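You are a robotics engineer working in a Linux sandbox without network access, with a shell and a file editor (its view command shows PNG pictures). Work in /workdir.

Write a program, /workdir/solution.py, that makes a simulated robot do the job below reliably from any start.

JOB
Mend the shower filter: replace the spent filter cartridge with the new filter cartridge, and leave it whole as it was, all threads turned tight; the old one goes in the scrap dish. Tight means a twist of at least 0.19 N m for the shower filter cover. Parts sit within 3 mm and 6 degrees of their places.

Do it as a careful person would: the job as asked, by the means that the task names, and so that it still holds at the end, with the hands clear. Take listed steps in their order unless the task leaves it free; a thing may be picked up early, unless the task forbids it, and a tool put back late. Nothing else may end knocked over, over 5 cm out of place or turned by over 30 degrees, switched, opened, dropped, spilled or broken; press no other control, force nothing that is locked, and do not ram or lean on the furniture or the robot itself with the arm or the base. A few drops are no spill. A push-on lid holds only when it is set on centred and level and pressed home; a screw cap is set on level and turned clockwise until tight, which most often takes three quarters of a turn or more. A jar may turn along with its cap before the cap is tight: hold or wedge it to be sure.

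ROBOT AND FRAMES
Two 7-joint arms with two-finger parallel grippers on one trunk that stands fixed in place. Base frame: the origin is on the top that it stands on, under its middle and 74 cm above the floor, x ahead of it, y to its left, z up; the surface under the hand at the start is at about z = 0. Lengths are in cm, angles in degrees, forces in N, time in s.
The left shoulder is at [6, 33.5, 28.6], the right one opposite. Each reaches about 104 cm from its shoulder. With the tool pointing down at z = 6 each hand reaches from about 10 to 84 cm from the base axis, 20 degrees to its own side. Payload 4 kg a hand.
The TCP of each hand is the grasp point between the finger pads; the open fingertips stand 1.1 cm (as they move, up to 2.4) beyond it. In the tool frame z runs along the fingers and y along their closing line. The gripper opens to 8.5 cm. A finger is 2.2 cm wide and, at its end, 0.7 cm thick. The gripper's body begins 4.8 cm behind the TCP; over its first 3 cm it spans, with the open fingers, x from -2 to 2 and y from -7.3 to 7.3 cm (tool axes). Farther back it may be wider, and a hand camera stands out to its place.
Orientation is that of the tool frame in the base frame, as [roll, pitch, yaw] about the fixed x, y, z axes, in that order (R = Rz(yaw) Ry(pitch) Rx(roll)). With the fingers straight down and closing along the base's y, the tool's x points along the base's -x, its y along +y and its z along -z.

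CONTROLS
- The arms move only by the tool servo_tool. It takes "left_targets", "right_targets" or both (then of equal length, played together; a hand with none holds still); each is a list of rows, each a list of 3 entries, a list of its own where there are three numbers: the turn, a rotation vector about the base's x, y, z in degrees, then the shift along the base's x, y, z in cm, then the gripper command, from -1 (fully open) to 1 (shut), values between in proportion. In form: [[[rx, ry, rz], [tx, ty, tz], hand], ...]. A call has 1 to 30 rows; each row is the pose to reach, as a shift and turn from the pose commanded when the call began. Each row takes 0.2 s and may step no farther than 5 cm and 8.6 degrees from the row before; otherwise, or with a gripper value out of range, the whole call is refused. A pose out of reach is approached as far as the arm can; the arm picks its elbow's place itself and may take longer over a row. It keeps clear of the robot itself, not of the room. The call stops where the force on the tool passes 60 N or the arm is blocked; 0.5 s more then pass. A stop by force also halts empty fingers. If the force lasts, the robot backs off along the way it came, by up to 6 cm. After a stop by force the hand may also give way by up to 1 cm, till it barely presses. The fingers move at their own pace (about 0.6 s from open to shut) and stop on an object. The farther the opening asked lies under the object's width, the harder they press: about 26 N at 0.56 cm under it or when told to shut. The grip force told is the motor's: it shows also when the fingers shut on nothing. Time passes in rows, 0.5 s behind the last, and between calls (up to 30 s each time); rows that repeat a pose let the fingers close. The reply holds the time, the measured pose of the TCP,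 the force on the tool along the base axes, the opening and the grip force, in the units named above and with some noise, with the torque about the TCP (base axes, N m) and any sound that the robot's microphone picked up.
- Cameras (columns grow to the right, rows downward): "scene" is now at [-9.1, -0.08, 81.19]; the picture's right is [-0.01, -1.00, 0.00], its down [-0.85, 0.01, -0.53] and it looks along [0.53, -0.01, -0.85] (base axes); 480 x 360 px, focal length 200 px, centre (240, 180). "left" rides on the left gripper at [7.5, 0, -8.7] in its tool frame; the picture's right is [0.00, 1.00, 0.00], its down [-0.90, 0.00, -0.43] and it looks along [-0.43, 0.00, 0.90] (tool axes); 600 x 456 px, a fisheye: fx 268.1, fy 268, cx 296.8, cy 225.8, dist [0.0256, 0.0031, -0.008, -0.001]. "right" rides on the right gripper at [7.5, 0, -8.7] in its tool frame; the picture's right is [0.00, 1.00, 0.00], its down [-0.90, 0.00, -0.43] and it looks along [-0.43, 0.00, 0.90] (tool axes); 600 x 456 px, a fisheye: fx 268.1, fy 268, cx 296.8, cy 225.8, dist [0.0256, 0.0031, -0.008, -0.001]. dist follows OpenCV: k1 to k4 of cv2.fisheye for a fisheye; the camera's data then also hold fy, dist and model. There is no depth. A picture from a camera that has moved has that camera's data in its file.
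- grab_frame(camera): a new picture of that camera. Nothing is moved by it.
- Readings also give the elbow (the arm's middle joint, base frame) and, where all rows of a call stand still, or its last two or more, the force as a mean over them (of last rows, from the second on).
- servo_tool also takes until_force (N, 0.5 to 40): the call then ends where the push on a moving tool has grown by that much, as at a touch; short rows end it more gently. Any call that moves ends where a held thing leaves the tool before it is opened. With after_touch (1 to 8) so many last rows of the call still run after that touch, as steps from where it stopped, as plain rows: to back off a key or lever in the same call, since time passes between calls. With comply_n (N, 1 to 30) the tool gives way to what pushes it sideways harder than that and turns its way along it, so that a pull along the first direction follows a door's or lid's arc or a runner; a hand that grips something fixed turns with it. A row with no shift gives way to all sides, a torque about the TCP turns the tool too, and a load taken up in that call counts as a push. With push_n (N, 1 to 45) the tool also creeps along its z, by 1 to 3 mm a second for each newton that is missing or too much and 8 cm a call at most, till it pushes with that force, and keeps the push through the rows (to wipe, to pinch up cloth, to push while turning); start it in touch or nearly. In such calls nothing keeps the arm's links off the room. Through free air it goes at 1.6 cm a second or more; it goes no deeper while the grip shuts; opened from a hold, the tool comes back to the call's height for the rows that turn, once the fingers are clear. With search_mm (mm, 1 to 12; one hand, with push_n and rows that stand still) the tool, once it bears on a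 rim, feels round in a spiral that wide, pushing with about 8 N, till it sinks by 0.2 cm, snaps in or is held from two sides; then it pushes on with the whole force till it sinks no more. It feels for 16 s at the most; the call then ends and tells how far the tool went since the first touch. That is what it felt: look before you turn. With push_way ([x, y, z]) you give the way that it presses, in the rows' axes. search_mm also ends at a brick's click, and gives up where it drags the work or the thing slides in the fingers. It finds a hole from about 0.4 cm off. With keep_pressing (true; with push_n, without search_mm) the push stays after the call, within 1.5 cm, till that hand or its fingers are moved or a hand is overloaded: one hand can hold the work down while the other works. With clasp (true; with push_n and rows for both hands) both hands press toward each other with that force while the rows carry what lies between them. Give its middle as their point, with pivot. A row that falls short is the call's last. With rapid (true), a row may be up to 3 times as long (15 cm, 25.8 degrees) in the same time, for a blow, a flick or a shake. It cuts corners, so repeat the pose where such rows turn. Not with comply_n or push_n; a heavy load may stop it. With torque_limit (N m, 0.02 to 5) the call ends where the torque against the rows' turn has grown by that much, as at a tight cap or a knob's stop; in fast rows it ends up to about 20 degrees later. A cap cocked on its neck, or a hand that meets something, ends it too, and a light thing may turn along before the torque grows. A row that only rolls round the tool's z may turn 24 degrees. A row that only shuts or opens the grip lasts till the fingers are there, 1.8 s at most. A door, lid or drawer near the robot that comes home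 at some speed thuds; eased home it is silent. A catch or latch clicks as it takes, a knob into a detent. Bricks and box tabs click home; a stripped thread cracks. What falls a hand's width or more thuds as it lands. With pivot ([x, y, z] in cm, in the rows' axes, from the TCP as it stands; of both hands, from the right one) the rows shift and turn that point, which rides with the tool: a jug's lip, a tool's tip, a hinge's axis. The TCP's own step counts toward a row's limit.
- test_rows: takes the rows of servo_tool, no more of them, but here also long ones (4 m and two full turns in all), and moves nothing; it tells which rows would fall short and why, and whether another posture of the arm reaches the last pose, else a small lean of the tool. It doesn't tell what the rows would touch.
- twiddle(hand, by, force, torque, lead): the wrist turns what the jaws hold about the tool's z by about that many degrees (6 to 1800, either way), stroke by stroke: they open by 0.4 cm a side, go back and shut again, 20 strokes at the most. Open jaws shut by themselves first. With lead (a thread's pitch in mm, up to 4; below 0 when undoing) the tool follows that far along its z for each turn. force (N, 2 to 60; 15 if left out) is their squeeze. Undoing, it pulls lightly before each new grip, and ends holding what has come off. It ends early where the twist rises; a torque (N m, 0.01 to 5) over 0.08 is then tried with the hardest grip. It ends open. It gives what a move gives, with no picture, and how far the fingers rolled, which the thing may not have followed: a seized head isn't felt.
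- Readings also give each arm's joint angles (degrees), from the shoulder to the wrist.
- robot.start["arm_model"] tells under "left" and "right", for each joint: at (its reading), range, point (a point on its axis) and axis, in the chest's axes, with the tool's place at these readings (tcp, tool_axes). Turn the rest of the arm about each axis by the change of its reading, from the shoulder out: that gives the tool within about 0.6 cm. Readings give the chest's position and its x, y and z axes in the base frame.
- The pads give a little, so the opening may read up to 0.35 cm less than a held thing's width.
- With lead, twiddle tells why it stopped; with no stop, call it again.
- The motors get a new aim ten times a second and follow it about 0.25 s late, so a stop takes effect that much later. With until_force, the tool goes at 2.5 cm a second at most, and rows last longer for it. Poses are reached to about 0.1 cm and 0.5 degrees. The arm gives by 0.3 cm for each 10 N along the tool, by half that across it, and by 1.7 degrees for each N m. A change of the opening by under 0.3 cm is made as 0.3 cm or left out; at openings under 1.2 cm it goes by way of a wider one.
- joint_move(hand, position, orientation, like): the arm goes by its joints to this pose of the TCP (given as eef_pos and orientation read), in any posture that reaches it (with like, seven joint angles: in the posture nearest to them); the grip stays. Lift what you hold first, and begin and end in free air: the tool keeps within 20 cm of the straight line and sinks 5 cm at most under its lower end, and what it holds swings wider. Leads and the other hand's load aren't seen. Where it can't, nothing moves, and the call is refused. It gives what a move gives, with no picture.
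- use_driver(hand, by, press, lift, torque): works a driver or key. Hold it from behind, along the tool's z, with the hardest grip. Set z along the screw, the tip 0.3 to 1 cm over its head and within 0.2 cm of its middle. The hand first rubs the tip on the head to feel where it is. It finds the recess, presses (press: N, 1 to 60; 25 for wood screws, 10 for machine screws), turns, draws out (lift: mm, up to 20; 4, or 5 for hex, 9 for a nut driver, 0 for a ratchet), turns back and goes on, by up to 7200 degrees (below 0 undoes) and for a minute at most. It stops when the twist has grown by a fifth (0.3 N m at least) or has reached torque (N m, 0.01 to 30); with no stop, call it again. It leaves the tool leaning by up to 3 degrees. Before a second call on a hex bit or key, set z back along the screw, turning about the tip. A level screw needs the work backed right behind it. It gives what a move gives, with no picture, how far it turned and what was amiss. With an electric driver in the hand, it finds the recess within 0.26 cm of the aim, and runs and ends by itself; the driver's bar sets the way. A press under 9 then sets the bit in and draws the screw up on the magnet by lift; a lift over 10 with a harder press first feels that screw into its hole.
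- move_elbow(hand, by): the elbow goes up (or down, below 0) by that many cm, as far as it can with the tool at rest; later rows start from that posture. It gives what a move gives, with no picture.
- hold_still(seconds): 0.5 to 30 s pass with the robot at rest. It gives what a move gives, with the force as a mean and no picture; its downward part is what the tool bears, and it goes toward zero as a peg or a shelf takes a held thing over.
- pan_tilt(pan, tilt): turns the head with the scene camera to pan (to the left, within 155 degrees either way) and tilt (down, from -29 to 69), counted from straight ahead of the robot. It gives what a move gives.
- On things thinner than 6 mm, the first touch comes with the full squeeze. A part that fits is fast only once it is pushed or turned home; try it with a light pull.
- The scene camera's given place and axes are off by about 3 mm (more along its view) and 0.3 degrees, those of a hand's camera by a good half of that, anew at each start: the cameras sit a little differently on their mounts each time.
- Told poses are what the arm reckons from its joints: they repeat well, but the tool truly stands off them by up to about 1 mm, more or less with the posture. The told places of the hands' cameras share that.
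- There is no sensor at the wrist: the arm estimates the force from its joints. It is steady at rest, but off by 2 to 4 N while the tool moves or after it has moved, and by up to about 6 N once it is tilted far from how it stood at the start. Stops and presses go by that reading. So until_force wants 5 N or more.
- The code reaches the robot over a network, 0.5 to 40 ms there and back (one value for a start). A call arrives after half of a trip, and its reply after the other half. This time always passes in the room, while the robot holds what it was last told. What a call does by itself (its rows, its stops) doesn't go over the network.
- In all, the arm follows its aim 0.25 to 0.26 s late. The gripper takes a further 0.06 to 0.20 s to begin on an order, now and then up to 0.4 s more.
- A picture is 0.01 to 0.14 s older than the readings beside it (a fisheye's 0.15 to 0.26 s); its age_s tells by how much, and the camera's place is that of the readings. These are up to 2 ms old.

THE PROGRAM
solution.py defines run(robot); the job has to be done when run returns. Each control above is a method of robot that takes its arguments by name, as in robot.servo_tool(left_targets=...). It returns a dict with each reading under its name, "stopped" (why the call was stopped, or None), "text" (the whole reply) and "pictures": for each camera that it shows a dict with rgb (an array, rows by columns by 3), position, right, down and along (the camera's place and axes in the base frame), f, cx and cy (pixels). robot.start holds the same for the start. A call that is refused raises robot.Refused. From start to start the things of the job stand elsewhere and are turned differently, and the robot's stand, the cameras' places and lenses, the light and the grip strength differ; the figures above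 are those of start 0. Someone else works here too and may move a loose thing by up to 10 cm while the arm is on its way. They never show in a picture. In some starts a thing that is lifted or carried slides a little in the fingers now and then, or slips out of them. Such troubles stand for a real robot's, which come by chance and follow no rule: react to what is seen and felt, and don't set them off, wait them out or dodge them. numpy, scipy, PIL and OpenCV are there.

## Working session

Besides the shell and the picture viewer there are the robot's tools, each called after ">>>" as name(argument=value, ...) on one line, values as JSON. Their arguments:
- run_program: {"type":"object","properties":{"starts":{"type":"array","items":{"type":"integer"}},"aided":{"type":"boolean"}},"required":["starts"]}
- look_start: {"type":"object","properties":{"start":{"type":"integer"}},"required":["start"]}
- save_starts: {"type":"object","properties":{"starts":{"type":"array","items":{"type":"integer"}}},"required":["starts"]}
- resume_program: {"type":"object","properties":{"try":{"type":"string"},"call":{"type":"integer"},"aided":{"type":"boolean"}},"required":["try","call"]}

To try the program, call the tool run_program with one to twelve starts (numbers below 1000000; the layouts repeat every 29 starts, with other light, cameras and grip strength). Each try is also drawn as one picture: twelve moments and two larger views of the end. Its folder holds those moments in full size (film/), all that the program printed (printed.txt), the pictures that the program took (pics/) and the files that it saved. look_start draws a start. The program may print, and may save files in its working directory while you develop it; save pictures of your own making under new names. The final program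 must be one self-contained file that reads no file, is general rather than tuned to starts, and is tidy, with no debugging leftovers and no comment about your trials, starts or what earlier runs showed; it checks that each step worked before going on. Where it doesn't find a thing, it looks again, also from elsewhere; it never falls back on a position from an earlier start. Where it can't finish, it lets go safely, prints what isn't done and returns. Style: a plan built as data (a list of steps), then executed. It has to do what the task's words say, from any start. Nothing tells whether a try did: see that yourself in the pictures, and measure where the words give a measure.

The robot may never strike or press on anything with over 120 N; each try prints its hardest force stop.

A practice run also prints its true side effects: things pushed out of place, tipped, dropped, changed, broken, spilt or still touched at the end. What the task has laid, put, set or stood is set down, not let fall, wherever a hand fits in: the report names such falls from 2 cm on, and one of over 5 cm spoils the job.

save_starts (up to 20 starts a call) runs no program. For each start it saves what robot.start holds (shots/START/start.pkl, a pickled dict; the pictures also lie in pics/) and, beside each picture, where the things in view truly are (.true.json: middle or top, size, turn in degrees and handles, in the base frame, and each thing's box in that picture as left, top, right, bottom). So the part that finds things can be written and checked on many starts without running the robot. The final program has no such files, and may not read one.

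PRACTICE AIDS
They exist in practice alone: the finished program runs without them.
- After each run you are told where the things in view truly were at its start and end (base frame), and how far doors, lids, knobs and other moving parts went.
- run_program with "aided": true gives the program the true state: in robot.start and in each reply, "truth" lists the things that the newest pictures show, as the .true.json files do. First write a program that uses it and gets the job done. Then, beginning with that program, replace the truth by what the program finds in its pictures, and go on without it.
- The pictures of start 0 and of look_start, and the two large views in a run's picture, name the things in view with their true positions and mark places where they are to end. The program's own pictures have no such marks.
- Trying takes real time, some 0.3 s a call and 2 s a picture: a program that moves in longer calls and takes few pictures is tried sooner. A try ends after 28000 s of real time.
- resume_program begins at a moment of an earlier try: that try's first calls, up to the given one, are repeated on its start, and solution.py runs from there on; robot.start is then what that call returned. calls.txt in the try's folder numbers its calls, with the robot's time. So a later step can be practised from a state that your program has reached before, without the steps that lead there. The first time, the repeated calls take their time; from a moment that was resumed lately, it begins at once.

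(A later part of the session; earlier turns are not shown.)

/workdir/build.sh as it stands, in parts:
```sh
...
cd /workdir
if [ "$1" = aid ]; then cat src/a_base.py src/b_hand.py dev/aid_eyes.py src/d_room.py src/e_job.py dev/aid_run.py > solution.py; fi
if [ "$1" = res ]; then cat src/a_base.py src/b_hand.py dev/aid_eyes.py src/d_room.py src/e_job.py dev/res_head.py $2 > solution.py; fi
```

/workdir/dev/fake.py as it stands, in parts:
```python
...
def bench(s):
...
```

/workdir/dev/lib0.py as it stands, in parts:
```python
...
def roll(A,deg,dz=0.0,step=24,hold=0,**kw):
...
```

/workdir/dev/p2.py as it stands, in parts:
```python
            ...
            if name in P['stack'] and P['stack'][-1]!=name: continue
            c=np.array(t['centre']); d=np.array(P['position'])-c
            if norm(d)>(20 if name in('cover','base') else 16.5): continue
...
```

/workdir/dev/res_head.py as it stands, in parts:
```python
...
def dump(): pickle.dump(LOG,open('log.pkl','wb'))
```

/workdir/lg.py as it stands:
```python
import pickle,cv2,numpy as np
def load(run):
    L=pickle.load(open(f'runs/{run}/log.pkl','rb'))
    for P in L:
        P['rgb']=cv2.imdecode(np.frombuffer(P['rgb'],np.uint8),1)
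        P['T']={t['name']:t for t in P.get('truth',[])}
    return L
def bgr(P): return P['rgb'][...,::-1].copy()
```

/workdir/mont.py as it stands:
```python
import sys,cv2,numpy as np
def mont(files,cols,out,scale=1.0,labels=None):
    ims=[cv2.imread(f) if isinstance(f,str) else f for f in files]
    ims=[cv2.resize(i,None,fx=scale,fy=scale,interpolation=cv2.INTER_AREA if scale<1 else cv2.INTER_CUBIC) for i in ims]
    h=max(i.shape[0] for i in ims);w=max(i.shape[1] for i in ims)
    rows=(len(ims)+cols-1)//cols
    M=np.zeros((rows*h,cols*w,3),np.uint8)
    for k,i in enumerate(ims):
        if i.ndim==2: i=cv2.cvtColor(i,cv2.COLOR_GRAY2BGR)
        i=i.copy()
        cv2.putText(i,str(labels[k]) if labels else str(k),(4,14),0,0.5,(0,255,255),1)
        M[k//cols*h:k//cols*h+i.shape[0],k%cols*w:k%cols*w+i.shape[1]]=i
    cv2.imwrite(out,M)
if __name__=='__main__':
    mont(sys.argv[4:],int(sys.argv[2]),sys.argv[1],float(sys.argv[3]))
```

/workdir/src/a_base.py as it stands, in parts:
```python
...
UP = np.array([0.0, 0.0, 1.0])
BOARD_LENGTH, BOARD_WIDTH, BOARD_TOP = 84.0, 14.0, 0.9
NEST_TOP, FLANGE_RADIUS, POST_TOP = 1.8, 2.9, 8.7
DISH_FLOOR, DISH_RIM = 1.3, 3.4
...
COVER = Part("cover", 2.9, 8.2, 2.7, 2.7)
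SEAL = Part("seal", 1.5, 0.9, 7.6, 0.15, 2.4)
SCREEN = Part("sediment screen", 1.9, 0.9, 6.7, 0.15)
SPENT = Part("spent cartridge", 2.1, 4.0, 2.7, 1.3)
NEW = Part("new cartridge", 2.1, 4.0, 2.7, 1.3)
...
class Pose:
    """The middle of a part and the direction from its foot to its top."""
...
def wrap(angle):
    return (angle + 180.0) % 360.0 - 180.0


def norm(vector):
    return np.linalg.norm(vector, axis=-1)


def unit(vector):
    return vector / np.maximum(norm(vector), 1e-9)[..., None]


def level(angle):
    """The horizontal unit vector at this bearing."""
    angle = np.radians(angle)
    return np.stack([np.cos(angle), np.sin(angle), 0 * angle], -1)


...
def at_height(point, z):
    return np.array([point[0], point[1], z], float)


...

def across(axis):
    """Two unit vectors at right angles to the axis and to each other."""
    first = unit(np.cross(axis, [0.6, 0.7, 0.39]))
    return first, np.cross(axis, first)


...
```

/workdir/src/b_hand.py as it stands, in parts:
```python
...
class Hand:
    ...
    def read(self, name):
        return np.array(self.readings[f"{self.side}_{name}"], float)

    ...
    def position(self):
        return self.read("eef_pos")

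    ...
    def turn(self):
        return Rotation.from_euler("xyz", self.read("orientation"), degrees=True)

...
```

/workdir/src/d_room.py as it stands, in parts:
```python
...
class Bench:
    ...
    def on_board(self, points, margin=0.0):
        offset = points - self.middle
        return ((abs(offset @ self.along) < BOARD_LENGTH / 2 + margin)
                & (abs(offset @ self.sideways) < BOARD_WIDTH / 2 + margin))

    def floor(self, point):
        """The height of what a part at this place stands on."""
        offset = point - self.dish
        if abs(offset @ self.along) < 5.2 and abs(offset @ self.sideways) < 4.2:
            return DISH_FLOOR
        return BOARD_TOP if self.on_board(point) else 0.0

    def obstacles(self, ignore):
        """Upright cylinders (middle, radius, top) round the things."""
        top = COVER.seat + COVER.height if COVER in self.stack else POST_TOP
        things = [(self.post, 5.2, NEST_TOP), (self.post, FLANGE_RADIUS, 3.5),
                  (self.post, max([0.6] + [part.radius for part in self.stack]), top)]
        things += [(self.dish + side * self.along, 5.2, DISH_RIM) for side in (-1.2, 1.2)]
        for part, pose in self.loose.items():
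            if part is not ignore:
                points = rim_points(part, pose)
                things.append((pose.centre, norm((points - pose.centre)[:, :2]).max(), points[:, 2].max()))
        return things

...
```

View /workdir/v/a.png

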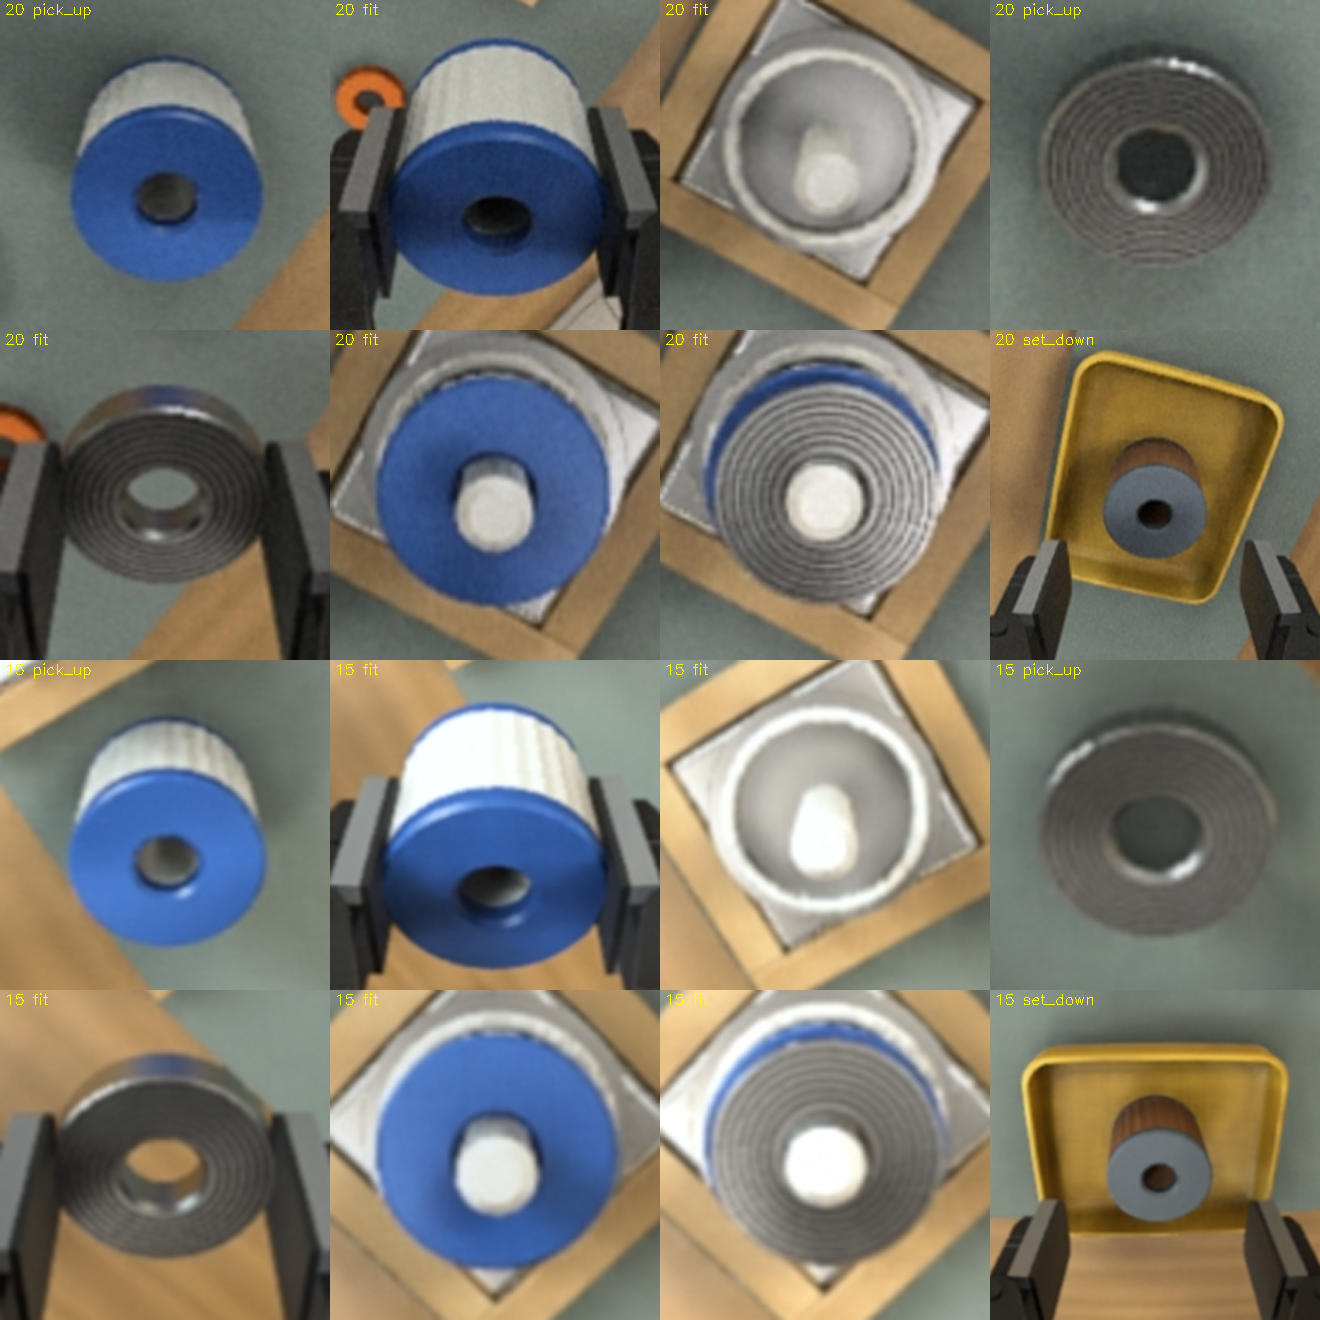

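```bash
cd /workdir && cat > src/c_vision.py <<'E'


# ---------------------------------------------------------------- the eyes

# Middle and spread of log(red / green), log(blue / green) and log(brightness).
COLOURS = {
    "yellow": ((0.21, -0.72, 5.0), (0.10, 0.22, 0.9)),
    "orange": ((0.55, -0.64, 5.4), (0.14, 0.20, 0.6)),
    "brown": ((0.39, -0.44, 4.6), (0.10, 0.14, 0.4)),
    "wood": ((0.20, -0.31, 5.2), (0.07, 0.10, 0.5)),
    "blue": ((-0.42, 0.48, 5.2), (0.20, 0.20, 0.9)),
    "slate": ((-0.07, 0.07, 4.8), (0.07, 0.07, 0.5)),
    "green": ((-0.07, -0.06, 4.8), (0.06, 0.07, 0.5)),
    "white": ((0.02, -0.04, 5.4), (0.08, 0.09, 0.5)),
    "steel": ((0.03, -0.02, 5.0), (0.05, 0.07, 0.7)),
    "dark": ((0.03, -0.04, 4.2), (0.09, 0.11, 0.45)),
}


def cartridge_outline(cap, pleats):
    return [(0.68, 2.0, cap), (2.1, 1.95, None), (2.1, 1.6, pleats),
            (2.1, -1.6, None), (2.1, -1.95, cap), (0.68, -2.0, None)]


def ring_outline(radius, face, side):
    return [(0.68, 0.45, face), (radius, 0.43, side), (radius, -0.43, face), (0.68, -0.45, None)]


# The corners of each turned shape from top to foot: radius, height over its
# middle, and the colour of the face that follows (None if it tells nothing).
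OUTLINES = {
    COVER: [(0.0, 4.1, "dark"), (0.68, 4.1, "yellow"), (1.05, 4.05, "yellow"), (1.05, 2.9, "steel"),
            (2.45, 2.9, None), (2.9, 2.25, None), (2.9, 1.45, "dark"), (2.9, -1.15, None),
            (2.9, -4.1, None), (2.5, -4.1, None)],
    SEAL: ring_outline(1.5, "orange", "orange"),
    SCREEN: ring_outline(1.9, "steel", None),
    SPENT: cartridge_outline("slate", "brown"),
    NEW: cartridge_outline("blue", "white"),
}
POST_TIP = [(0.0, POST_TOP, "white"), (0.6, POST_TOP - 0.1, None)]
COLLAR = [(2.15, 3.5, "white"), (2.5, 3.5, None)]


class View:
    """A picture and its camera. The mount (a shift and a turn in the camera's
    own axes) corrects where the camera is said to be."""

    def __init__(self, picture, mount):
        self.picture = picture
        self.remount(mount)
        rgb = cv2.GaussianBlur(picture["rgb"].astype(np.float32), (0, 0), 0.8)
        dx, dy = (cv2.Sobel(np.sqrt(rgb), -1, *order) / 8 for order in ((1, 0), (0, 1)))
        xx, yy, xy = (dx * dx).sum(2), (dy * dy).sum(2), (dx * dy).sum(2)
        self.edges = np.dstack([xx - yy, 2 * xy]) / (np.sqrt(xx + yy + 1e-6) * np.sqrt(xx + yy + 0.25))[..., None]
        self.broad_edges = 1.5 * cv2.GaussianBlur(self.edges, (0, 0), 2.0)
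        red, green, blue = cv2.split(np.log(rgb + 8))
        hue = np.dstack([red - green, blue - green, np.maximum(np.maximum(red, green), blue)])
        self.colours = {name: np.exp(-0.5 * (((hue - middle) / spread) ** 2).sum(2)).astype(np.float32)
                        for name, (middle, spread) in COLOURS.items()}

    def remount(self, mount):
        axes = np.array([self.picture[name] for name in ("right", "down", "along")], float)
        self.position = self.picture["position"] + mount[:3] @ axes
        self.axes = Rotation.from_rotvec(mount[3:], degrees=True).as_matrix() @ axes

    def pixels(self, x, y, z):
        """Of points given in the camera's axes."""
        picture = self.picture
        if picture.get("model") == "fisheye":
            off_axis = np.hypot(x, y) + 1e-6
            angle = np.arctan2(off_axis, z)
            square, (k1, k2, k3, k4) = np.minimum(angle * angle, 2.0), picture["dist"]
            scale = angle * (1 + square * (k1 + square * (k2 + square * (k3 + square * k4)))) / off_axis
        else:
            scale = 1 / np.maximum(z, 1e-3)
        return np.stack([picture["cx"] + picture["f"] * scale * x,
                         picture["cy"] + picture.get("fy", picture["f"]) * scale * y], -1).astype(np.float32)

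    def project(self, points):
        return self.pixels(*np.moveaxis((points - self.position) @ self.axes.T, -1, 0))

    @staticmethod
    def sample(image, pixels):
        values = cv2.remap(image, pixels.reshape(len(pixels), -1, 2), None, cv2.INTER_LINEAR)
        return values.reshape(pixels.shape[:-1] + image.shape[2:])

    def edge_along(self, pixels, tangents, broad):
        """From 1 where the picture has an edge along the tangent to -1 where it has one across."""
        edges = self.sample(self.broad_edges if broad else self.edges, pixels)
        x, y = tangents[..., 0], tangents[..., 1]
        return -(edges[..., 0] * (x * x - y * y) + edges[..., 1] * 2 * x * y) / (x * x + y * y + 1e-6)

    def likeness(self, outline, centres, axes, broad=False):
        """How well the picture shows the edges and the colours of a turned shape, for each pose."""
        radius, height = np.array([corner[:2] for corner in outline], np.float32).T
        centres, axes = (centres - self.position) @ self.axes.T, axes @ self.axes.T
        rise = -(centres * axes).sum(-1)
        toward = -centres - rise[:, None] * axes
        frames = np.stack([unit(toward), np.cross(axes, unit(toward)), axes, centres]).astype(np.float32)
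        away, rise = norm(toward)[:, None, None], rise[:, None, None]
        circle = level(np.linspace(0, 360, 12 if broad else 32, endpoint=False)).astype(np.float32)

        def place(x, y, z):
            return self.pixels(*(x * a + y * b + z * c + d for a, b, c, d in frames.transpose(2, 0, 1)[..., None, None]))

        def rings(radii, heights):
            return place(radii[:, None] * circle[:, 0], radii[:, None] * circle[:, 1], heights[:, None])

        mid_radius, mid_height = (radius[1:] + radius[:-1]) / 2, (height[1:] + height[:-1]) / 2
        normals = unit(np.c_[-np.diff(height), np.diff(radius)])
        facing = (normals[:, :1] * (away * circle[:, 0] - mid_radius[:, None])
                  + normals[:, 1:] * (rise - mid_height[:, None])) / np.hypot(away, rise)
        shown = np.clip(5 * facing, 0, 1)

        corners = rings(radius, height)
        weight = np.maximum(shown[:, np.r_[0, :len(normals)]], shown[:, np.r_[:len(normals), -1]]) * np.sqrt(radius)[:, None]
        edges = self.edge_along(corners, np.roll(corners, 1, 2) - np.roll(corners, -1, 2), broad)
        total, count = (weight * edges).sum((1, 2)), weight.sum((1, 2))

        widest = height[radius == radius.max()]
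        cosine = np.minimum(radius.max() / away, 1)
        flanks = place(radius.max() * cosine, radius.max() * np.sqrt(1 - cosine ** 2) * [[1], [-1]],
                       np.linspace(widest.min(), widest.max(), 8))
        weight = len(circle) / 12 * np.ptp(widest) * (1 - cosine[:, 0, 0] ** 2) * (away / np.hypot(away, rise))[:, 0, 0]
        total += 2 * weight * self.edge_along(flanks, np.gradient(flanks, axis=2), broad).mean((1, 2))
        edge = total / (count + 2 * weight + 1e-6)

        faces = rings(mid_radius, mid_height)
        area = np.maximum(facing, 0) * np.sqrt(mid_radius * np.hypot(np.diff(radius), np.diff(height)))[:, None]
        known = [index for index, corner in enumerate(outline) if corner[2]]
        colour = sum((area[:, index] * self.sample(self.colours[outline[index][2]], faces[:, index])).sum(1)
                     for index in known) / (area[:, known].sum((1, 2)) + 0.2)
        return edge, colour


def climb(score, starts, spread, rounds=9):
    """The best parameters that a narrowing random search finds near the starts, and their score."""
    random = np.random.default_rng(0)
    best = np.array(starts, float)
    for width in np.geomspace(1, 0.06, rounds):
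        trials = best[:, None] + width * np.asarray(spread) * random.normal(size=(len(best), 40 * len(spread), len(spread)))
        trials[:, 0] = best
        scores = score(trials.reshape(-1, len(spread))).reshape(len(best), -1)
        best = trials[np.arange(len(best)), scores.argmax(1)]
        order = np.argsort(-scores.max(1))[:max(1, 2 * len(best) // 3)]
        best = best[order]
    return best[0], scores.max()


def grid(*ranges):
    return np.stack(np.meshgrid(*ranges, indexing="ij"), -1).reshape(-1, len(ranges))


def peaks(score, candidates, count, apart):
    """The best candidates, no two of them nearer each other than apart."""
    scores = np.concatenate([score(part) for part in np.array_split(candidates, 1 + len(candidates) // 4000)])
    chosen = []
    while len(chosen) < count and scores.max() > -np.inf:
        chosen.append(candidates[scores.argmax()])
        scores[norm(candidates - chosen[-1]) < apart] = -np.inf
    return chosen
E
cat > dev/vw.py <<'E'
import sys; sys.path.insert(0,'/workdir')
for f in ('a_base','b_hand','c_vision','d_room'): exec(open(f'/workdir/src/{f}.py').read())
from lg import load,bgr
from mont import mont
import glob,pickle,json,time
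np.set_printoptions(suppress=True,precision=3,linewidth=200)
NAMES={COVER:'shower filter cover',SEAL:'filter seal',SCREEN:'steel sediment screen',SPENT:'spent filter cartridge',NEW:'new filter cartridge'}
PART={p.name:p for p in NAMES}
def draw(im,view,outline,centre,axis,scale=1,origin=(0,0),col=(0,0,255)):
    a,b=across(axis)
    for r,h,_ in outline:
        if r==0: continue
        px=view.project(centre+h*axis+r*(level(np.arange(0,360,12.))[:,:2]@np.array([a,b])))
        for q in (px-origin+0.5)*scale-0.5: cv2.circle(im,(int(q[0]*8),int(q[1]*8)),6,col,-1,cv2.LINE_AA,3)
def zoom(view,shapes,w=60,size=330,at=None):
    c=view.project(shapes[0][1] if at is None else at); o=np.round(c).astype(int)-w
    im=cv2.getRectSubPix(view.picture['rgb'][...,::-1].copy(),(2*w,2*w),(float(o[0]+w-0.5),float(o[1]+w-0.5)))
    im=cv2.resize(im,(size,size),interpolation=cv2.INTER_CUBIC)
    for s in shapes: draw(im,view,*s,scale=size/2/w,origin=o)
    return im
E
cat > dev/p4.py <<'E'
exec(open('/workdir/dev/vw.py').read())
ims=[];lab=[];M={}
for run in sorted(glob.glob('runs/029*'))+['runs/025_start5','runs/025_start6','runs/025_start22']:
    L=load(run[5:]); C=[P for P in L if P['tag']=='calibrate']
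    c0=np.array(C[0]['T']['shower filter cover']['centre']); V=[View(P,np.zeros(6)) for P in C]
    mount=np.zeros(6); t0=time.time()
    for it in range(2):
        px=[];sc=[]
        for v in V:
            v.remount(mount)
            def f(q,broad=False):
                e,c=v.likeness(OUTLINES[COVER],np.c_[q,np.full(len(q),6.8)],np.tile(UP,(len(q),1)),broad); return e+0.5*c
            st=peaks(lambda q:f(q,True),c0[:2]+grid(*[np.arange(-3,3,0.25)]*2),3,0.6)
            q,s=climb(f,st,[0.2,0.2]); px.append(v.project(at_height(q,10.9))); sc.append([round(float(x[0]),2) for x in v.likeness(OUTLINES[COVER],at_height(q,6.8)[None],UP[None])])
        def res(x):
            out=[x[:3]/0.17,x[3:6]/0.17]
            for v,p in zip(V,px):
                v.remount(x[:6]); out.append((v.project(at_height(x[6:],10.9))-p)/0.7)
            return np.concatenate(out)
        r=least_squares(res,np.r_[mount,c0[:2]],diff_step=None,jac=lambda x:np.stack([(res(x+0.01*e)-res(x-0.01*e))/0.02 for e in np.eye(8)],1)); mount=r.x[:6]
    M[run[5:]]=mount
    print(run[9:],mount,'post err',r.x[6:]-c0[:2],'rms px',(0.7*r.fun[6:].std()).round(2),sc,round(time.time()-t0,1))
    if len(ims)<12:
        for v in V[1:4]: v.remount(mount); ims.append(zoom(v,[(OUTLINES[COVER],at_height(r.x[6:],6.8),UP)],85,at=at_height(r.x[6:],8)))
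pickle.dump(M,open('v/mounts.pkl','wb'))
mont(ims,4,'v/a.png')
E
python dev/p4.py
```

```text
start1 [ 0.069 -0.01  -0.069  0.056 -0.127  0.073] post err [ 0.017 -0.075] rms px 0.52 [[0.71, 0.72], [0.78, 0.69], [0.71, 0.49], [0.72, 0.25], [0.66, 0.61]] 0.3
start13 [ 0.151 -0.196  0.048  0.016 -0.023 -0.048] post err [-0.131  0.005] rms px 0.29 [[0.74, 0.72], [0.68, 0.86], [0.66, 0.47], [0.61, 0.65], [0.65, 0.7]] 0.3
start14 [ 0.053  0.069  0.02   0.066 -0.038 -0.009] post err [ 0.04  -0.099] rms px 0.18 [[0.75, 0.81], [0.69, 0.79], [0.71, 0.69], [0.58, 0.7], [0.64, 0.38]] 0.4
start15 [-0.074  0.012  0.286  0.012  0.028  0.025] post err [-0.097 -0.028] rms px 0.38 [[0.72, 0.82], [0.79, 0.74], [0.65, 0.5], [0.61, 0.26], [0.75, 0.59]] 0.4
start16 [ 0.106 -0.047  0.387  0.038 -0.074  0.035] post err [0.016 0.097] rms px 0.46 [[0.75, 0.86], [0.81, 0.82], [0.63, 0.6], [0.55, 0.46], [0.66, 0.69]] 0.3
start2 [-0.007 -0.055  0.098  0.027 -0.048  0.008] post err [-0.04  -0.141] rms px 0.35 [[0.77, 0.8], [0.7, 0.82], [0.67, 0.48], [0.61, 0.66], [0.64, 0.68]] 0.4
start20 [-0.101  0.001  0.019  0.006  0.026  0.003] post err [0.112 0.009] rms px 0.12 [[0.78, 0.75], [0.66, 0.7], [0.62, 0.43], [0.63, 0.72], [0.57, 0.67]] 0.4
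start23 [-0.031 -0.254 -0.085 -0.041 -0.012  0.03 ] post err [0.012 0.167] rms px 0.16 [[0.78, 0.64], [0.66, 0.73], [0.67, 0.47], [0.7, 0.67], [0.63, 0.67]] 0.4
start24 [ 0.298 -0.024 -0.365  0.056 -0.005 -0.004] post err [ 0.134 -0.059] rms px 0.42 [[0.78, 0.58], [0.7, 0.67], [0.66, 0.37], [0.66, 0.5], [0.69, 0.49]] 0.4
start4 [ 0.129  0.246 -0.117  0.048 -0.112 -0.001] post err [0.103 0.086] rms px 0.3 [[0.67, 0.62], [0.7, 0.54], [0.69, 0.48], [0.65, 0.63], [0.64, 0.49]] 0.4
start8 [-0.177 -0.097  0.018  0.055  0.019 -0.014] post err [ 0.072 -0.118] rms px 0.29 [[0.79, 0.63], [0.67, 0.83], [0.65, 0.39], [0.69, 0.57], [0.58, 0.59]] 0.4
start9 [-0.099  0.043 -0.041  0.06   0.007 -0.083] post err [-0.06  -0.031] rms px 0.54 [[0.78, 0.73], [0.69, 0.81], [0.69, 0.43], [0.63, 0.53], [0.68, 0.71]] 0.3
start5 [-0.045  0.15   0.088  0.109 -0.056  0.03 ] post err [0.053 0.042] rms px 0.66 [[0.82, 0.56], [0.74, 0.68], [0.64, 0.35], [0.7, 0.5], [0.64, 0.43]] 0.3
start6 [-0.139 -0.028  0.029 -0.01  -0.03   0.062] post err [-0.016  0.017] rms px 0.47 [[0.71, 0.59], [0.78, 0.5], [0.62, 0.49], [0.63, 0.31], [0.73, 0.48]] 0.3
start22 [-0.085  0.034 -0.118  0.063  0.016 -0.007] post err [-0.111 -0.016] rms px 0.2 [[0.76, 0.58], [0.66, 0.71], [0.64, 0.43], [0.69, 0.58], [0.6, 0.55]] 0.5
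```

View /workdir/v/a.png

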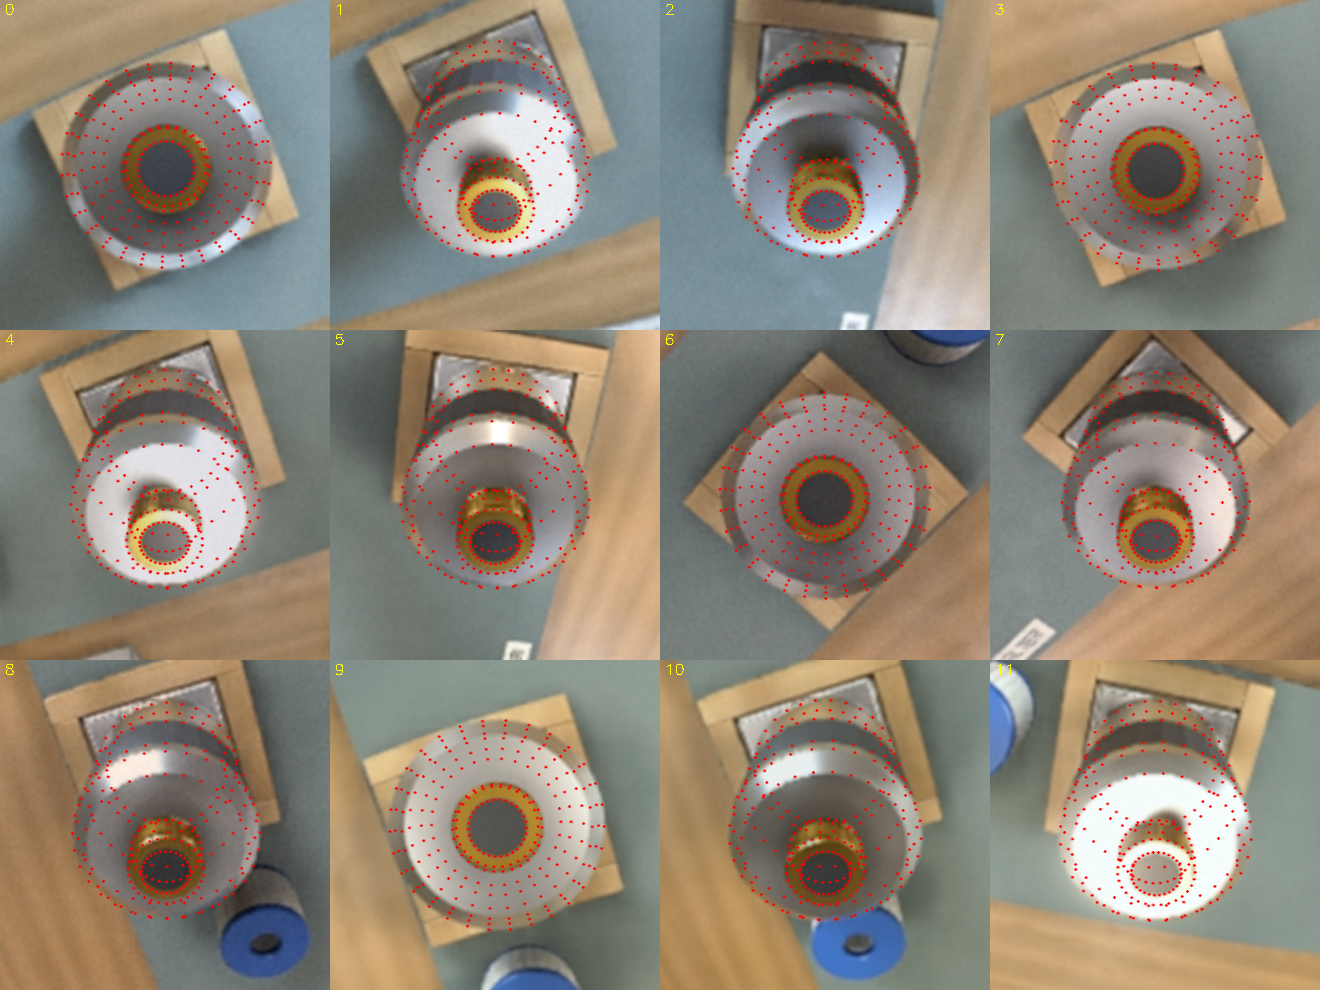

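```bash
cd /workdir && cat > dev/p5.py <<'E'
exec(open('/workdir/dev/vw.py').read())
M=pickle.load(open('v/mounts.pkl','rb'))
S={}
for run in M:
    L=load(run)
    for P in L:
        v=None
        items=[(p,NAMES[p]) for p in (COVER,SEAL,SCREEN,NEW,SPENT)]+[('tip','shower filter base'),('collar','shower filter base')]
        for p,n in items:
            t=P['T'].get(n)
            if not t or t['tilt']>1: continue
            c=np.array(t['centre'])
            if p=='collar':
                if P['stack']: continue
                c[2]=0
            elif p=='tip':
                if not P['stack'] or 'cover' in P['stack']: continue
                c[2]=0
            elif p.name in P['stack'] and P['stack'][-1]!=p.name: continue
            elif p is SEAL and P['held']=='seal': continue
            elif P['held']!=p.name and p.height<1: c[2]-=0.05
            ref=c+UP*{'tip':8.7,'collar':3.5}.get(p,0)
            if norm(np.array(P['position'])-ref)>21: continue
            v=v or View(P,M[run]); x,y=v.project(ref)
            held=not isinstance(p,str) and P['held']==p.name
            if not(150<x<450 and 50<y<(330 if held else 170 if P['held'] else 240)): continue
            S.setdefault(p,[]).append([v,c])
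        if v: v.picture=dict(P,rgb=None); v.broad_edges=None; v.colours={k:np.zeros((1,1),np.float32) for k in v.colours}
    if len(S[COVER])>110: break
for p,obs in S.items():
    O=[list(x) for x in {'tip':POST_TIP,'collar':COLLAR}.get(p) or OUTLINES[p]]
    def tot(O): return np.mean([v.likeness(O,c[None],UP[None])[0][0] for v,c in obs])
    for it in range(2):
        for o in obs:
            v,c=o; q,s=climb(lambda q:v.likeness(O,np.c_[q,np.full(len(q),c[2])],np.tile(UP,(len(q),1)))[0],[c[:2]],[0.06,0.06],5); o[1]=at_height(q,c[2])
        for k in range(len(O)):
            if O[k][0]==0: continue
            for j in ((0,1) if not isinstance(p,str) else (0,)):
                if j==0 and not isinstance(p,str) and O[k][0]==p.radius: continue
                b=O[k][j]; c=b+np.array([-.12,-.06,-.03,0,.03,.06,.12]); s=[]
                for x in c: O[k][j]=x; s.append(tot(O))
                O[k][j]=round(float(c[np.argmax(s)]),2)
    print(p if isinstance(p,str) else p.name,len(obs),round(tot(O),3),[tuple(x[:2]) for x in O])
    if not isinstance(p,str): print('   radius scan',[round(tot([[r+d if r==p.radius else r,h,c] for r,h,c in O]),3) for d in (-.09,-.06,-.03,0,.03,.06)])
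E
time python dev/p5.py
```

```text
cover 116 0.688 [(0.0, 4.1), (0.68, 4.07), (0.99, 4.05), (1.11, 3.05), (2.39, 2.78), (2.9, 2.22), (2.9, 1.57), (2.9, -1.21), (2.9, -4.04), (2.26, -4.34)]
   radius scan [np.float64(0.597), np.float64(0.643), np.float64(0.675), np.float64(0.688), np.float64(0.68), np.float64(0.655)]
seal 55 0.902 [(0.65, 0.45), (1.5, 0.34), (1.5, -0.25), (0.44, -0.69)]
   radius scan [np.float64(0.86), np.float64(0.888), np.float64(0.901), np.float64(0.902), np.float64(0.892), np.float64(0.87)]
tip 41 0.909 [(0.0, 8.7), (0.6, 8.6)]
new cartridge 64 0.793 [(0.68, 1.85), (2.1, 1.83), (2.1, 1.6), (2.1, -1.48), (2.1, -1.83), (0.44, -2.24)]
   radius scan [np.float64(0.737), np.float64(0.774), np.float64(0.793), np.float64(0.793), np.float64(0.764), np.float64(0.724)]
sediment screen 79 0.653 [(0.74, 0.42), (1.9, 0.43), (1.9, -0.34), (0.44, -0.69)]
   radius scan [np.float64(0.54), np.float64(0.599), np.float64(0.642), np.float64(0.653), np.float64(0.625), np.float64(0.571)]
spent cartridge 30 0.754 [(0.65, 1.88), (2.1, 1.86), (2.1, 1.63), (2.1, -1.72), (2.1, -1.77), (0.44, -2.24)]
   radius scan [np.float64(0.678), np.float64(0.725), np.float64(0.752), np.float64(0.754), np.float64(0.732), np.float64(0.695)]
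collar 7 0.819 [(2.18, 3.5), (2.5, 3.5)]
real	1m14.788s
user	1m9.849s
sys	0m4.528s
```

```bash
cd /workdir && python - <<'E'
s=open('src/c_vision.py').read()
a=s.index('def cartridge_outline'); b=s.index('class View:')
s=s[:a]+'''def cartridge_outline(cap, pleats):
    return [(0.67, 1.93, cap), (2.08, 1.87, None), (2.08, 1.6, pleats),
            (2.08, -1.6, None), (2.08, -1.87, cap), (0.67, -1.93, None)]


def ring_outline(radius, hole, face, side):
    return [(hole, 0.45, face), (radius, 0.38, side), (radius, -0.35, face), (hole, -0.45, None)]


# The corners of each turned shape from top to foot: radius, height over its
# middle, and the colour of the face that follows (None if it tells nothing).
OUTLINES = {
    COVER: [(0.0, 4.1, "dark"), (0.68, 4.1, "yellow"), (1.02, 4.05, "yellow"), (1.05, 2.95, "steel"),
            (2.42, 2.85, None), (2.9, 2.22, None), (2.9, 1.55, "dark"), (2.9, -1.2, None),
            (2.9, -4.05, None), (2.5, -4.05, None)],
    SEAL: ring_outline(1.5, 0.65, "orange", "orange"),
    SCREEN: ring_outline(1.9, 0.74, "steel", None),
    SPENT: cartridge_outline("slate", "brown"),
    NEW: cartridge_outline("blue", "white"),
}
POST_TIP = [(0.0, POST_TOP, "white"), (0.6, POST_TOP - 0.1, None)]
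COLLAR = [(2.18, 3.5, "white"), (2.5, 3.5, None)]


'''+s[b:]
s+='''

def tips(axes):
    return np.tile(UP, (len(axes), 1))


class Eyes:
    """Finds things by fitting their known shapes to pictures."""

    def __init__(self, robot):
        self.robot = robot
        self.mount = np.zeros(6)

    def look(self, camera):
        picture = self.robot.grab_frame(camera=camera)["pictures"][camera]
        return View(picture, np.zeros(6) if camera == "scene" else self.mount)

    @staticmethod
    def match(views, outline, centres, axes=UP, broad=False):
        """Near 0 for a pose that the views don't show, 0.5 to 1 for one that they do."""
        axes = unit(np.broadcast_to(axes, centres.shape))
        edge, colour = np.mean([view.likeness(outline, centres, axes, broad) for view in views], 0)
        return 0.65 * edge + 0.35 * colour - 1.5 * np.maximum(0, 0.2 - colour)

    @staticmethod
    def rectangle(view, image, size, z, places):
        """How much more of the image lies in a level rectangle than round it, for each (x, y, turn)."""
        inside = grid(*[np.linspace(-side / 2 + 0.5, side / 2 - 0.5, int(side ** 0.5) + 3) for side in size])
        border = inside[(abs(inside) == abs(inside).max(0)).any(1)]
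        outside = border + 1.5 * np.sign(border) * (abs(border) == abs(border).max(0))
        offsets = np.vstack([inside, border, outside])
        points = (np.c_[places[:, :2], np.full(len(places), z)][:, None]
                  + offsets[:, :1] * level(places[:, 2:]) + offsets[:, 1:] * level(places[:, 2:] + 90))
        values = view.sample(image, view.project(points))
        return (values[:, :-len(outside)].mean(1) - values[:, -len(outside):].mean(1)) / 2

    def find_board(self, view):
        """The board's middle and its direction from the filter to the dish."""
        image = view.colours["green"] + view.colours["yellow"] - view.colours["wood"]

        def score(places):
            return self.rectangle(view, image, (BOARD_LENGTH, BOARD_WIDTH), BOARD_TOP, places)

        places = grid(np.arange(5, 75, 3.0), np.arange(-45, 46, 3.0), np.arange(0, 180, 5.0))
        (x, y, direction), best = climb(score, peaks(score, places, 4, 8), (2, 2, 2))
        middle = np.array([x, y, 0])
        dish, clearness = self.find_dish(view, middle, 40.0)
        self.debug = best, clearness
        if best < 0.25 or clearness < 0.2:
            return None
        return middle, direction + 180 * ((dish - middle) @ level(direction) < 0), dish

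    def find_dish(self, view, near, reach):
        """The dish's middle, and how clearly it shows."""
        image = 1.5 * view.colours["yellow"] - view.colours["green"] - view.colours["wood"]

        def score(places):
            return self.rectangle(view, image, (11.0, 9.0), DISH_RIM, places)

        steps = np.arange(-reach, reach + 0.1, 1.5)
        places = grid(near[0] + steps, near[1] + steps, np.arange(0, 180, 30.0))
        place, best = climb(score, peaks(score, places, 3, 3), (1, 1, 10))
        return at_height(place, 0), best

    def find_post(self, views, part, near, reach, rise=(0.0, 0.0)):
        """Where the post is with this part (or none) topmost, and how far that
        stands over its seat, within the bounds given; and how well this matches."""
        def score(places, broad=False):
            foot = places * [1, 1, 0]
            if part is None:
                top = self.match(views, COLLAR, foot, UP, broad)
            else:
                z = part.seat + part.height / 2 + np.clip(places[:, 2:], *rise)
                top = self.match(views, OUTLINES[part], foot + z * UP, UP, broad)
            if part is COVER or rise[1] > 1:
                return top
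            return 0.7 * top + 0.3 * self.match(views, POST_TIP, foot, UP, broad)

        steps = np.arange(-reach, reach + 0.01, 0.1 + reach / 40)
        places = grid(near[0] + steps, near[1] + steps, np.arange(rise[0], rise[1] + 0.01, 0.3))
        place, best = climb(score, peaks(lambda places: score(places, True), places, 4, 0.4), (0.15, 0.15, 0.2))
        return at_height(place, 0), float(np.clip(place[2], *rise)), best

    def calibrate(self, views, post):
        """Fit the camera's mount and the post's place to views of the cover from several sides."""
        top = (COVER.seat + COVER.height) * UP
        for _ in range(2):
            pixels = [view.project(self.find_post([view], COVER, post, 0.8)[0] + top) for view in views]

            def misfit(guess):
                for view in views:
                    view.remount(guess[:6])
                seen = [view.project(at_height(guess[6:], 0) + top) for view in views]
                return np.r_[guess[:6] / 0.17, np.ravel(np.subtract(seen, pixels)) / 0.7]

            def slopes(guess):
                return np.stack([(misfit(guess + step) - misfit(guess - step)) / 0.02 for step in 0.01 * np.eye(8)], 1)

            guess = least_squares(misfit, np.r_[self.mount, post[:2]], slopes, loss="soft_l1", f_scale=2).x
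            self.mount, post = guess[:6], at_height(guess[6:], 0)
            misfit(guess)
        return post

    def find_loose(self, views, part, bench, near, reach):
        """The pose of a part that stands, lies or leans within reach of a place, and how well it matches."""
        def resting(poses):
            lying = np.round(poses[:, 3:] / 9)
            lift = np.where(lying, part.radius, part.height / 2)
            floor = bench.floor(poses[:, :3] * [1, 1, 0])[:, None]
            return poses[:, :3] * [1, 1, 0] + (floor + lift) * UP, np.where(lying, level(poses[:, 2] * 20), UP)

        def resting_score(poses, broad=False):
            return self.match(views, OUTLINES[part], *resting(poses), broad)

        def free_score(poses):
            sunk = np.maximum(0, min(part.radius, part.height / 2) - 0.2 - poses[:, 2])
            return self.match(views, OUTLINES[part], poses[:, :3], poses[:, 3:]) - sunk

        view = views[0]
        pitch = view.position[2] / 50
        spots = np.c_[near[:2] + grid(*[np.arange(-reach, reach, pitch)] * 2)]
        points = np.c_[spots, np.full(len(spots), 2.0)]
        column, row = view.project(points).T
        spots = spots[(abs(column - 300) < 260) & (abs(row - 140) < 130) & bench.may_hold(points, part)]
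        if not len(spots):
            return None, 0.0
        turns = [(0, 0)] + [(angle / 20, 9) for angle in range(0, 360 if part is COVER else 180, 15)]
        poses = np.c_[np.repeat(spots, len(turns), 0), np.tile(turns, (len(spots), 1))]
        starts = peaks(lambda poses: resting_score(poses, True), poses, 10, 1.5)
        pose, best = climb(resting_score, starts, (pitch / 2, pitch / 2, 0.4, 0))
        (centre,), (axis,) = resting(pose[None])
        starts = [np.r_[centre, 2 * axis]] * 3 + [np.r_[middle, 2 * way] for middle, way in zip(*resting(np.array(starts[:3])))]
        pose, free = climb(free_score, starts, [0.4] * 6, 12)
        self.debug = best, free
        if free > best + 0.06:
            centre, axis, best = pose[:3], unit(pose[3:]), free
        return Pose(centre, -axis if part is not COVER and axis[2] < 0 else axis), best

    def find_held(self, view, hand, part, before):
        """A held part's pose in the tool's axes, and how well it matches. It is
        taken to sit as deep and as straight as before, unless the view says otherwise."""
        def in_tool(poses):
            x, z, pitch = poses.T
            return np.c_[x, 0 * x, z], np.c_[np.sin(np.radians(pitch)), 0 * x, -np.cos(np.radians(pitch))]

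        def score(poses, broad=False):
            centres, axes = in_tool(poses)
            return self.match([view], OUTLINES[part], hand.position + hand.turn.apply(centres), hand.turn.apply(axes), broad)

        known = np.array([before.centre[0], before.centre[2], pitch_of(before)])
        pose, best = climb(score, [known], (0.2, 0, 0))
        poses = known + grid(np.arange(-1.5, 1.6, 0.25), np.arange(-1, 4, 0.25), np.arange(-40, 41, 8.0))
        moved, better = climb(score, [pose] + peaks(lambda poses: score(poses, True), poses, 4, 1), (0.2, 0.2, 4))
        self.debug = best, better, moved - known
        if better > best + 0.05:
            pose, best = moved, better
        (centre,), (axis,) = in_tool(pose[None])
        return Pose(centre, axis), best
'''
s=s.replace('''

def tips(axes):
    return np.tile(UP, (len(axes), 1))
''','')
open('src/c_vision.py','w').write(s)

s=open('src/a_base.py').read()
s=s.replace('''def across(axis):''','''def pitch_of(pose):
    """How far a held part's top is tipped toward the camera; the pose is in the tool's axes."""
    return np.degrees(np.arctan2(pose.axis[0], -pose.axis[2]))


def across(axis):''')
open('src/a_base.py','w').write(s)

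s=open('src/d_room.py').read()
a=s.index('    def floor(self, point):'); b=s.index('    def obstacles(')
s=s[:a]+'''    def in_dish(self, points):
        offset = points - self.dish
        return (abs(offset @ self.along) < 5.2) & (abs(offset @ self.sideways) < 4.2)

    def floor(self, points):
        """The height of what a part at these places stands on."""
        return np.where(self.in_dish(points), DISH_FLOOR, BOARD_TOP * self.on_board(points))

    def may_hold(self, points, part):
        """Whether the part could lie at these places, or they belong to something else."""
        free = norm((points - self.post)[:, :2]) > 2.5
        for other, pose in self.loose.items():
            if other is not part:
                free &= norm((points - pose.centre)[:, :2]) > other.radius
        return free

'''+s[b:]
open('src/d_room.py','w').write(s)
E
cat > dev/p6.py <<'E'
exec(open('/workdir/dev/vw.py').read())
E=Eyes(None)
for s in range(40):
    T={}
    for f in glob.glob(f'/workdir/shots/{s}/pics/*.true.json'):
        for t in json.load(open(f))['things']: T[t['name']]=t
    d=pickle.load(open(f'/workdir/shots/{s}/start.pkl','rb')); t0=time.time()
    r=E.find_board(View(d['pictures']['scene'],np.zeros(6))); b=T['shower filter work board']
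    if r is None: print(s,'NONE',np.round(E.debug,2)); continue
    e=r[0]-b['centre']
    print(s,'uv err',np.round([e@level(b['yaw']),e@level(b['yaw']+90)],1),'dir',round(wrap(r[1]-b['yaw']),1),'dish',(r[2]-T['scrap dish']['centre'])[:2].round(1) if 'scrap dish' in T else None,np.round(E.debug,2),round(time.time()-t0,1))
E
python dev/p6.py
```

```text
0 uv err [-0.2  0.6] dir -0.1 dish [-1. -1.] [0.44 0.76] 0.5
1 uv err [ 0.2 -0.3] dir 0.2 dish [-0.4  0.4] [0.26 0.7 ] 0.5
2 uv err [-0.  -0.1] dir -0.2 dish [-1.3 -1. ] [0.5  0.67] 0.4
3 uv err [ 0.  -0.4] dir 0.0 dish [-0.7 -0.7] [0.48 0.52] 0.3
4 uv err [ 0.3 -0.2] dir 0.1 dish [-0.7 -0.6] [0.51 0.62] 0.5
5 uv err [-0.  -0.4] dir -0.1 dish [ 0.  -0.1] [0.46 0.71] 0.4
6 uv err [ 0.6 -0.6] dir -0.3 dish [-0.4  0. ] [0.47 0.86] 0.4
7 uv err [ 0.7 -0.1] dir -0.3 dish [-0.7  0.3] [0.46 0.8 ] 0.4
8 uv err [1.5 0.3] dir -0.1 dish [-0.7  0.9] [0.53 0.79] 0.4
9 uv err [-0.8 -1. ] dir 0.4 dish [ 0.2 -0.4] [0.58 0.82] 0.4
10 uv err [-0.6  0.5] dir 1.0 dish [-0.8  0.2] [0.36 0.66] 0.5
11 uv err [ 0.2 -1.3] dir 0.1 dish [0.4 0.9] [0.53 0.8 ] 0.5
12 uv err [-0.3 -0.6] dir 0.1 dish [-0.1 -0.2] [0.56 0.73] 0.5
13 uv err [-0.1 -0.3] dir -0.3 dish [-0.3 -0.5] [0.54 0.62] 0.4
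14 uv err [0.5 0.3] dir 0.5 dish [-0.7  0.1] [0.4  0.61] 0.4
15 uv err [-0.1  0.6] dir -0.8 dish [ 0.7 -0.1] [0.41 0.71] 0.4
16 uv err [-0.7  0.5] dir -0.0 dish [-0.6  0.7] [0.48 0.82] 0.4
17 uv err [ 0.3 -0.2] dir -0.2 dish [-1.9  0.5] [0.52 0.7 ] 0.4
18 uv err [-0.5 -0.3] dir 0.0 dish [-0.2 -0. ] [0.48 0.75] 0.4
19 uv err [-0.1  0. ] dir -0.3 dish [-0.6  0.4] [0.29 0.64] 0.4
20 uv err [ 1.1 -0. ] dir 0.0 dish [-2.1  0.2] [0.37 0.61] 0.4
21 uv err [-0.7 -0.7] dir 0.0 dish [-0.2 -0.5] [0.51 0.67] 0.4
22 uv err [ 0.8 -0.4] dir -0.0 dish [-0.1 -0.2] [0.52 0.63] 0.4
23 uv err [-0.2  0.2] dir -0.2 dish [-1.3  0.5] [0.48 0.73] 0.4
24 uv err [ 0.7 -0.6] dir 0.3 dish [-1.   0.3] [0.58 0.81] 0.4
25 NONE [0.14 0.3 ]
26 uv err [ 0.6 -0.1] dir -0.2 dish [-0.6  0.5] [0.48 0.49] 0.3
27 uv err [-1.2 -0.9] dir -0.2 dish [-0.7  0.6] [0.5  0.88] 0.4
28 uv err [-0.7 -0.4] dir -0.7 dish [-1.6 -0.4] [0.47 0.59] 0.4
29 uv err [ 0.1 -0. ] dir 0.3 dish [-0.8 -0.3] [0.4  0.73] 0.4
30 uv err [ 2.  -0.8] dir 0.6 dish [-0.9 -0.2] [0.32 0.6 ] 0.4
31 uv err [ 0.9 -0.6] dir -0.4 dish [ 0.4 -0.2] [0.55 0.58] 0.4
32 uv err [ 1.  -0.7] dir 0.0 dish [-1.9  0.9] [0.27 0.42] 0.5
33 uv err [ 0.1 -0.7] dir -0.1 dish [-0.5 -0.9] [0.43 0.53] 0.4
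34 uv err [-0.1  0.2] dir -0.2 dish [-0.5  0.2] [0.39 0.65] 0.4
35 uv err [-0.5  0.7] dir 0.8 dish [0.3 0.1] [0.36 0.67] 0.4
36 uv err [-0.  -1.1] dir 0.2 dish [-0.1  0.1] [0.51 0.68] 0.3
37 uv err [ 1.7 -0.7] dir 0.2 dish [-2.1 -0.1] [0.35 0.56] 0.4
38 uv err [ 0.2 -0.8] dir -0.2 dish [-0.3  0.3] [0.55 0.85] 0.4
39 NONE [0.14 0.49]
```

```bash
cd /workdir && python mont.py v/a.png 3 0.9 shots/25/pics/*scene.png shots/39/pics/*scene.png shots/1/pics/*scene.png shots/32/pics/*scene.png shots/19/pics/*scene.png shots/9/pics/*scene.png; cat > dev/p7.py <<'E'
exec(open('/workdir/dev/vw.py').read())
out=[]
for s in range(40):
    T={}
    for f in glob.glob(f'/workdir/shots/{s}/pics/*.true.json'):
        for t in json.load(open(f))['things']: T[t['name']]=t
    d=pickle.load(open(f'/workdir/shots/{s}/start.pkl','rb')); b=T['shower filter work board']; row=[]
    for c in ('scene','left','right'):
        v=View(d['pictures'][c],np.zeros(6)); r,g,bl=cv2.split(np.log(cv2.blur(v.picture['rgb'].astype(np.float32),(3,3))+8)); hue=np.dstack([r-g,bl-g,np.maximum(r,np.maximum(g,bl))])
        for vv in ((-4,4),(-12,-9)):
            q=grid(np.arange(-35,35,2.),np.arange(*vv,1.)); pts=np.array(b['centre'])+q[:,:1]*level(b['yaw'])+q[:,1:]*level(b['yaw']+90)
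            px=v.project(pts); ok=(px[:,0]>80)&(px[:,0]<450)&(px[:,1]>10)&(px[:,1]<(350 if c=='scene' else 240))
            row+=list(np.median(v.sample(hue,px[ok][None])[0],0)) if ok.sum()>40 else [np.nan]*3
    out.append(row)
o=np.array(out); np.set_printoptions(precision=2)
for s in (25,39,1,32,19,9): print(s,o[s])
print(np.nanpercentile(o[:,:6],[0,10,50,90,100],0))
print(np.corrcoef(o[:,:6].T))
E
python dev/p7.py
```

```text
25 [-0.   -0.12  5.07  0.29 -0.45  5.42 -0.02 -0.08  5.    0.25 -0.31  5.38   nan   nan   nan   nan   nan   nan]
39 [ 0.02 -0.14  5.2   0.3  -0.44  5.43 -0.04 -0.1   5.02   nan   nan   nan -0.02 -0.12  5.17  0.27 -0.46  5.31]
1 [-0.13  0.03  5.17  0.12 -0.19  5.43 -0.12  0.01  5.01  0.16 -0.28  5.25 -0.12  0.03  4.96   nan   nan   nan]
32 [-0.04 -0.12  5.15  0.24 -0.41  5.38 -0.03 -0.11  5.1   0.23 -0.37  5.43   nan   nan   nan   nan   nan   nan]
19 [-0.01 -0.1   5.02  0.27 -0.37  5.26 -0.05 -0.08  5.02  0.25 -0.41  5.38 -0.02 -0.09  5.29  0.26 -0.38  5.55]
9 [-0.04 -0.06  4.94  0.23 -0.29  5.29 -0.07 -0.04  5.09  0.21 -0.33  5.34 -0.02 -0.05  4.81   nan   nan   nan]
[[-0.16 -0.14  4.78  0.12 -0.45  5.02]
 [-0.1  -0.1   4.87  0.16 -0.39  5.15]
 [-0.06 -0.06  5.07  0.21 -0.33  5.36]
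 [-0.02 -0.01  5.21  0.25 -0.27  5.5 ]
 [ 0.02  0.04  5.26  0.3  -0.19  5.54]]
[[ 1.   -0.82 -0.07  0.78 -0.55  0.17]
 [-0.82  1.   -0.05 -0.62  0.67 -0.23]
 [-0.07 -0.05  1.   -0.37  0.19  0.83]
 [ 0.78 -0.62 -0.37  1.   -0.84 -0.34]
 [-0.55  0.67  0.19 -0.84  1.    0.29]
 [ 0.17 -0.23  0.83 -0.34  0.29  1.  ]]
```

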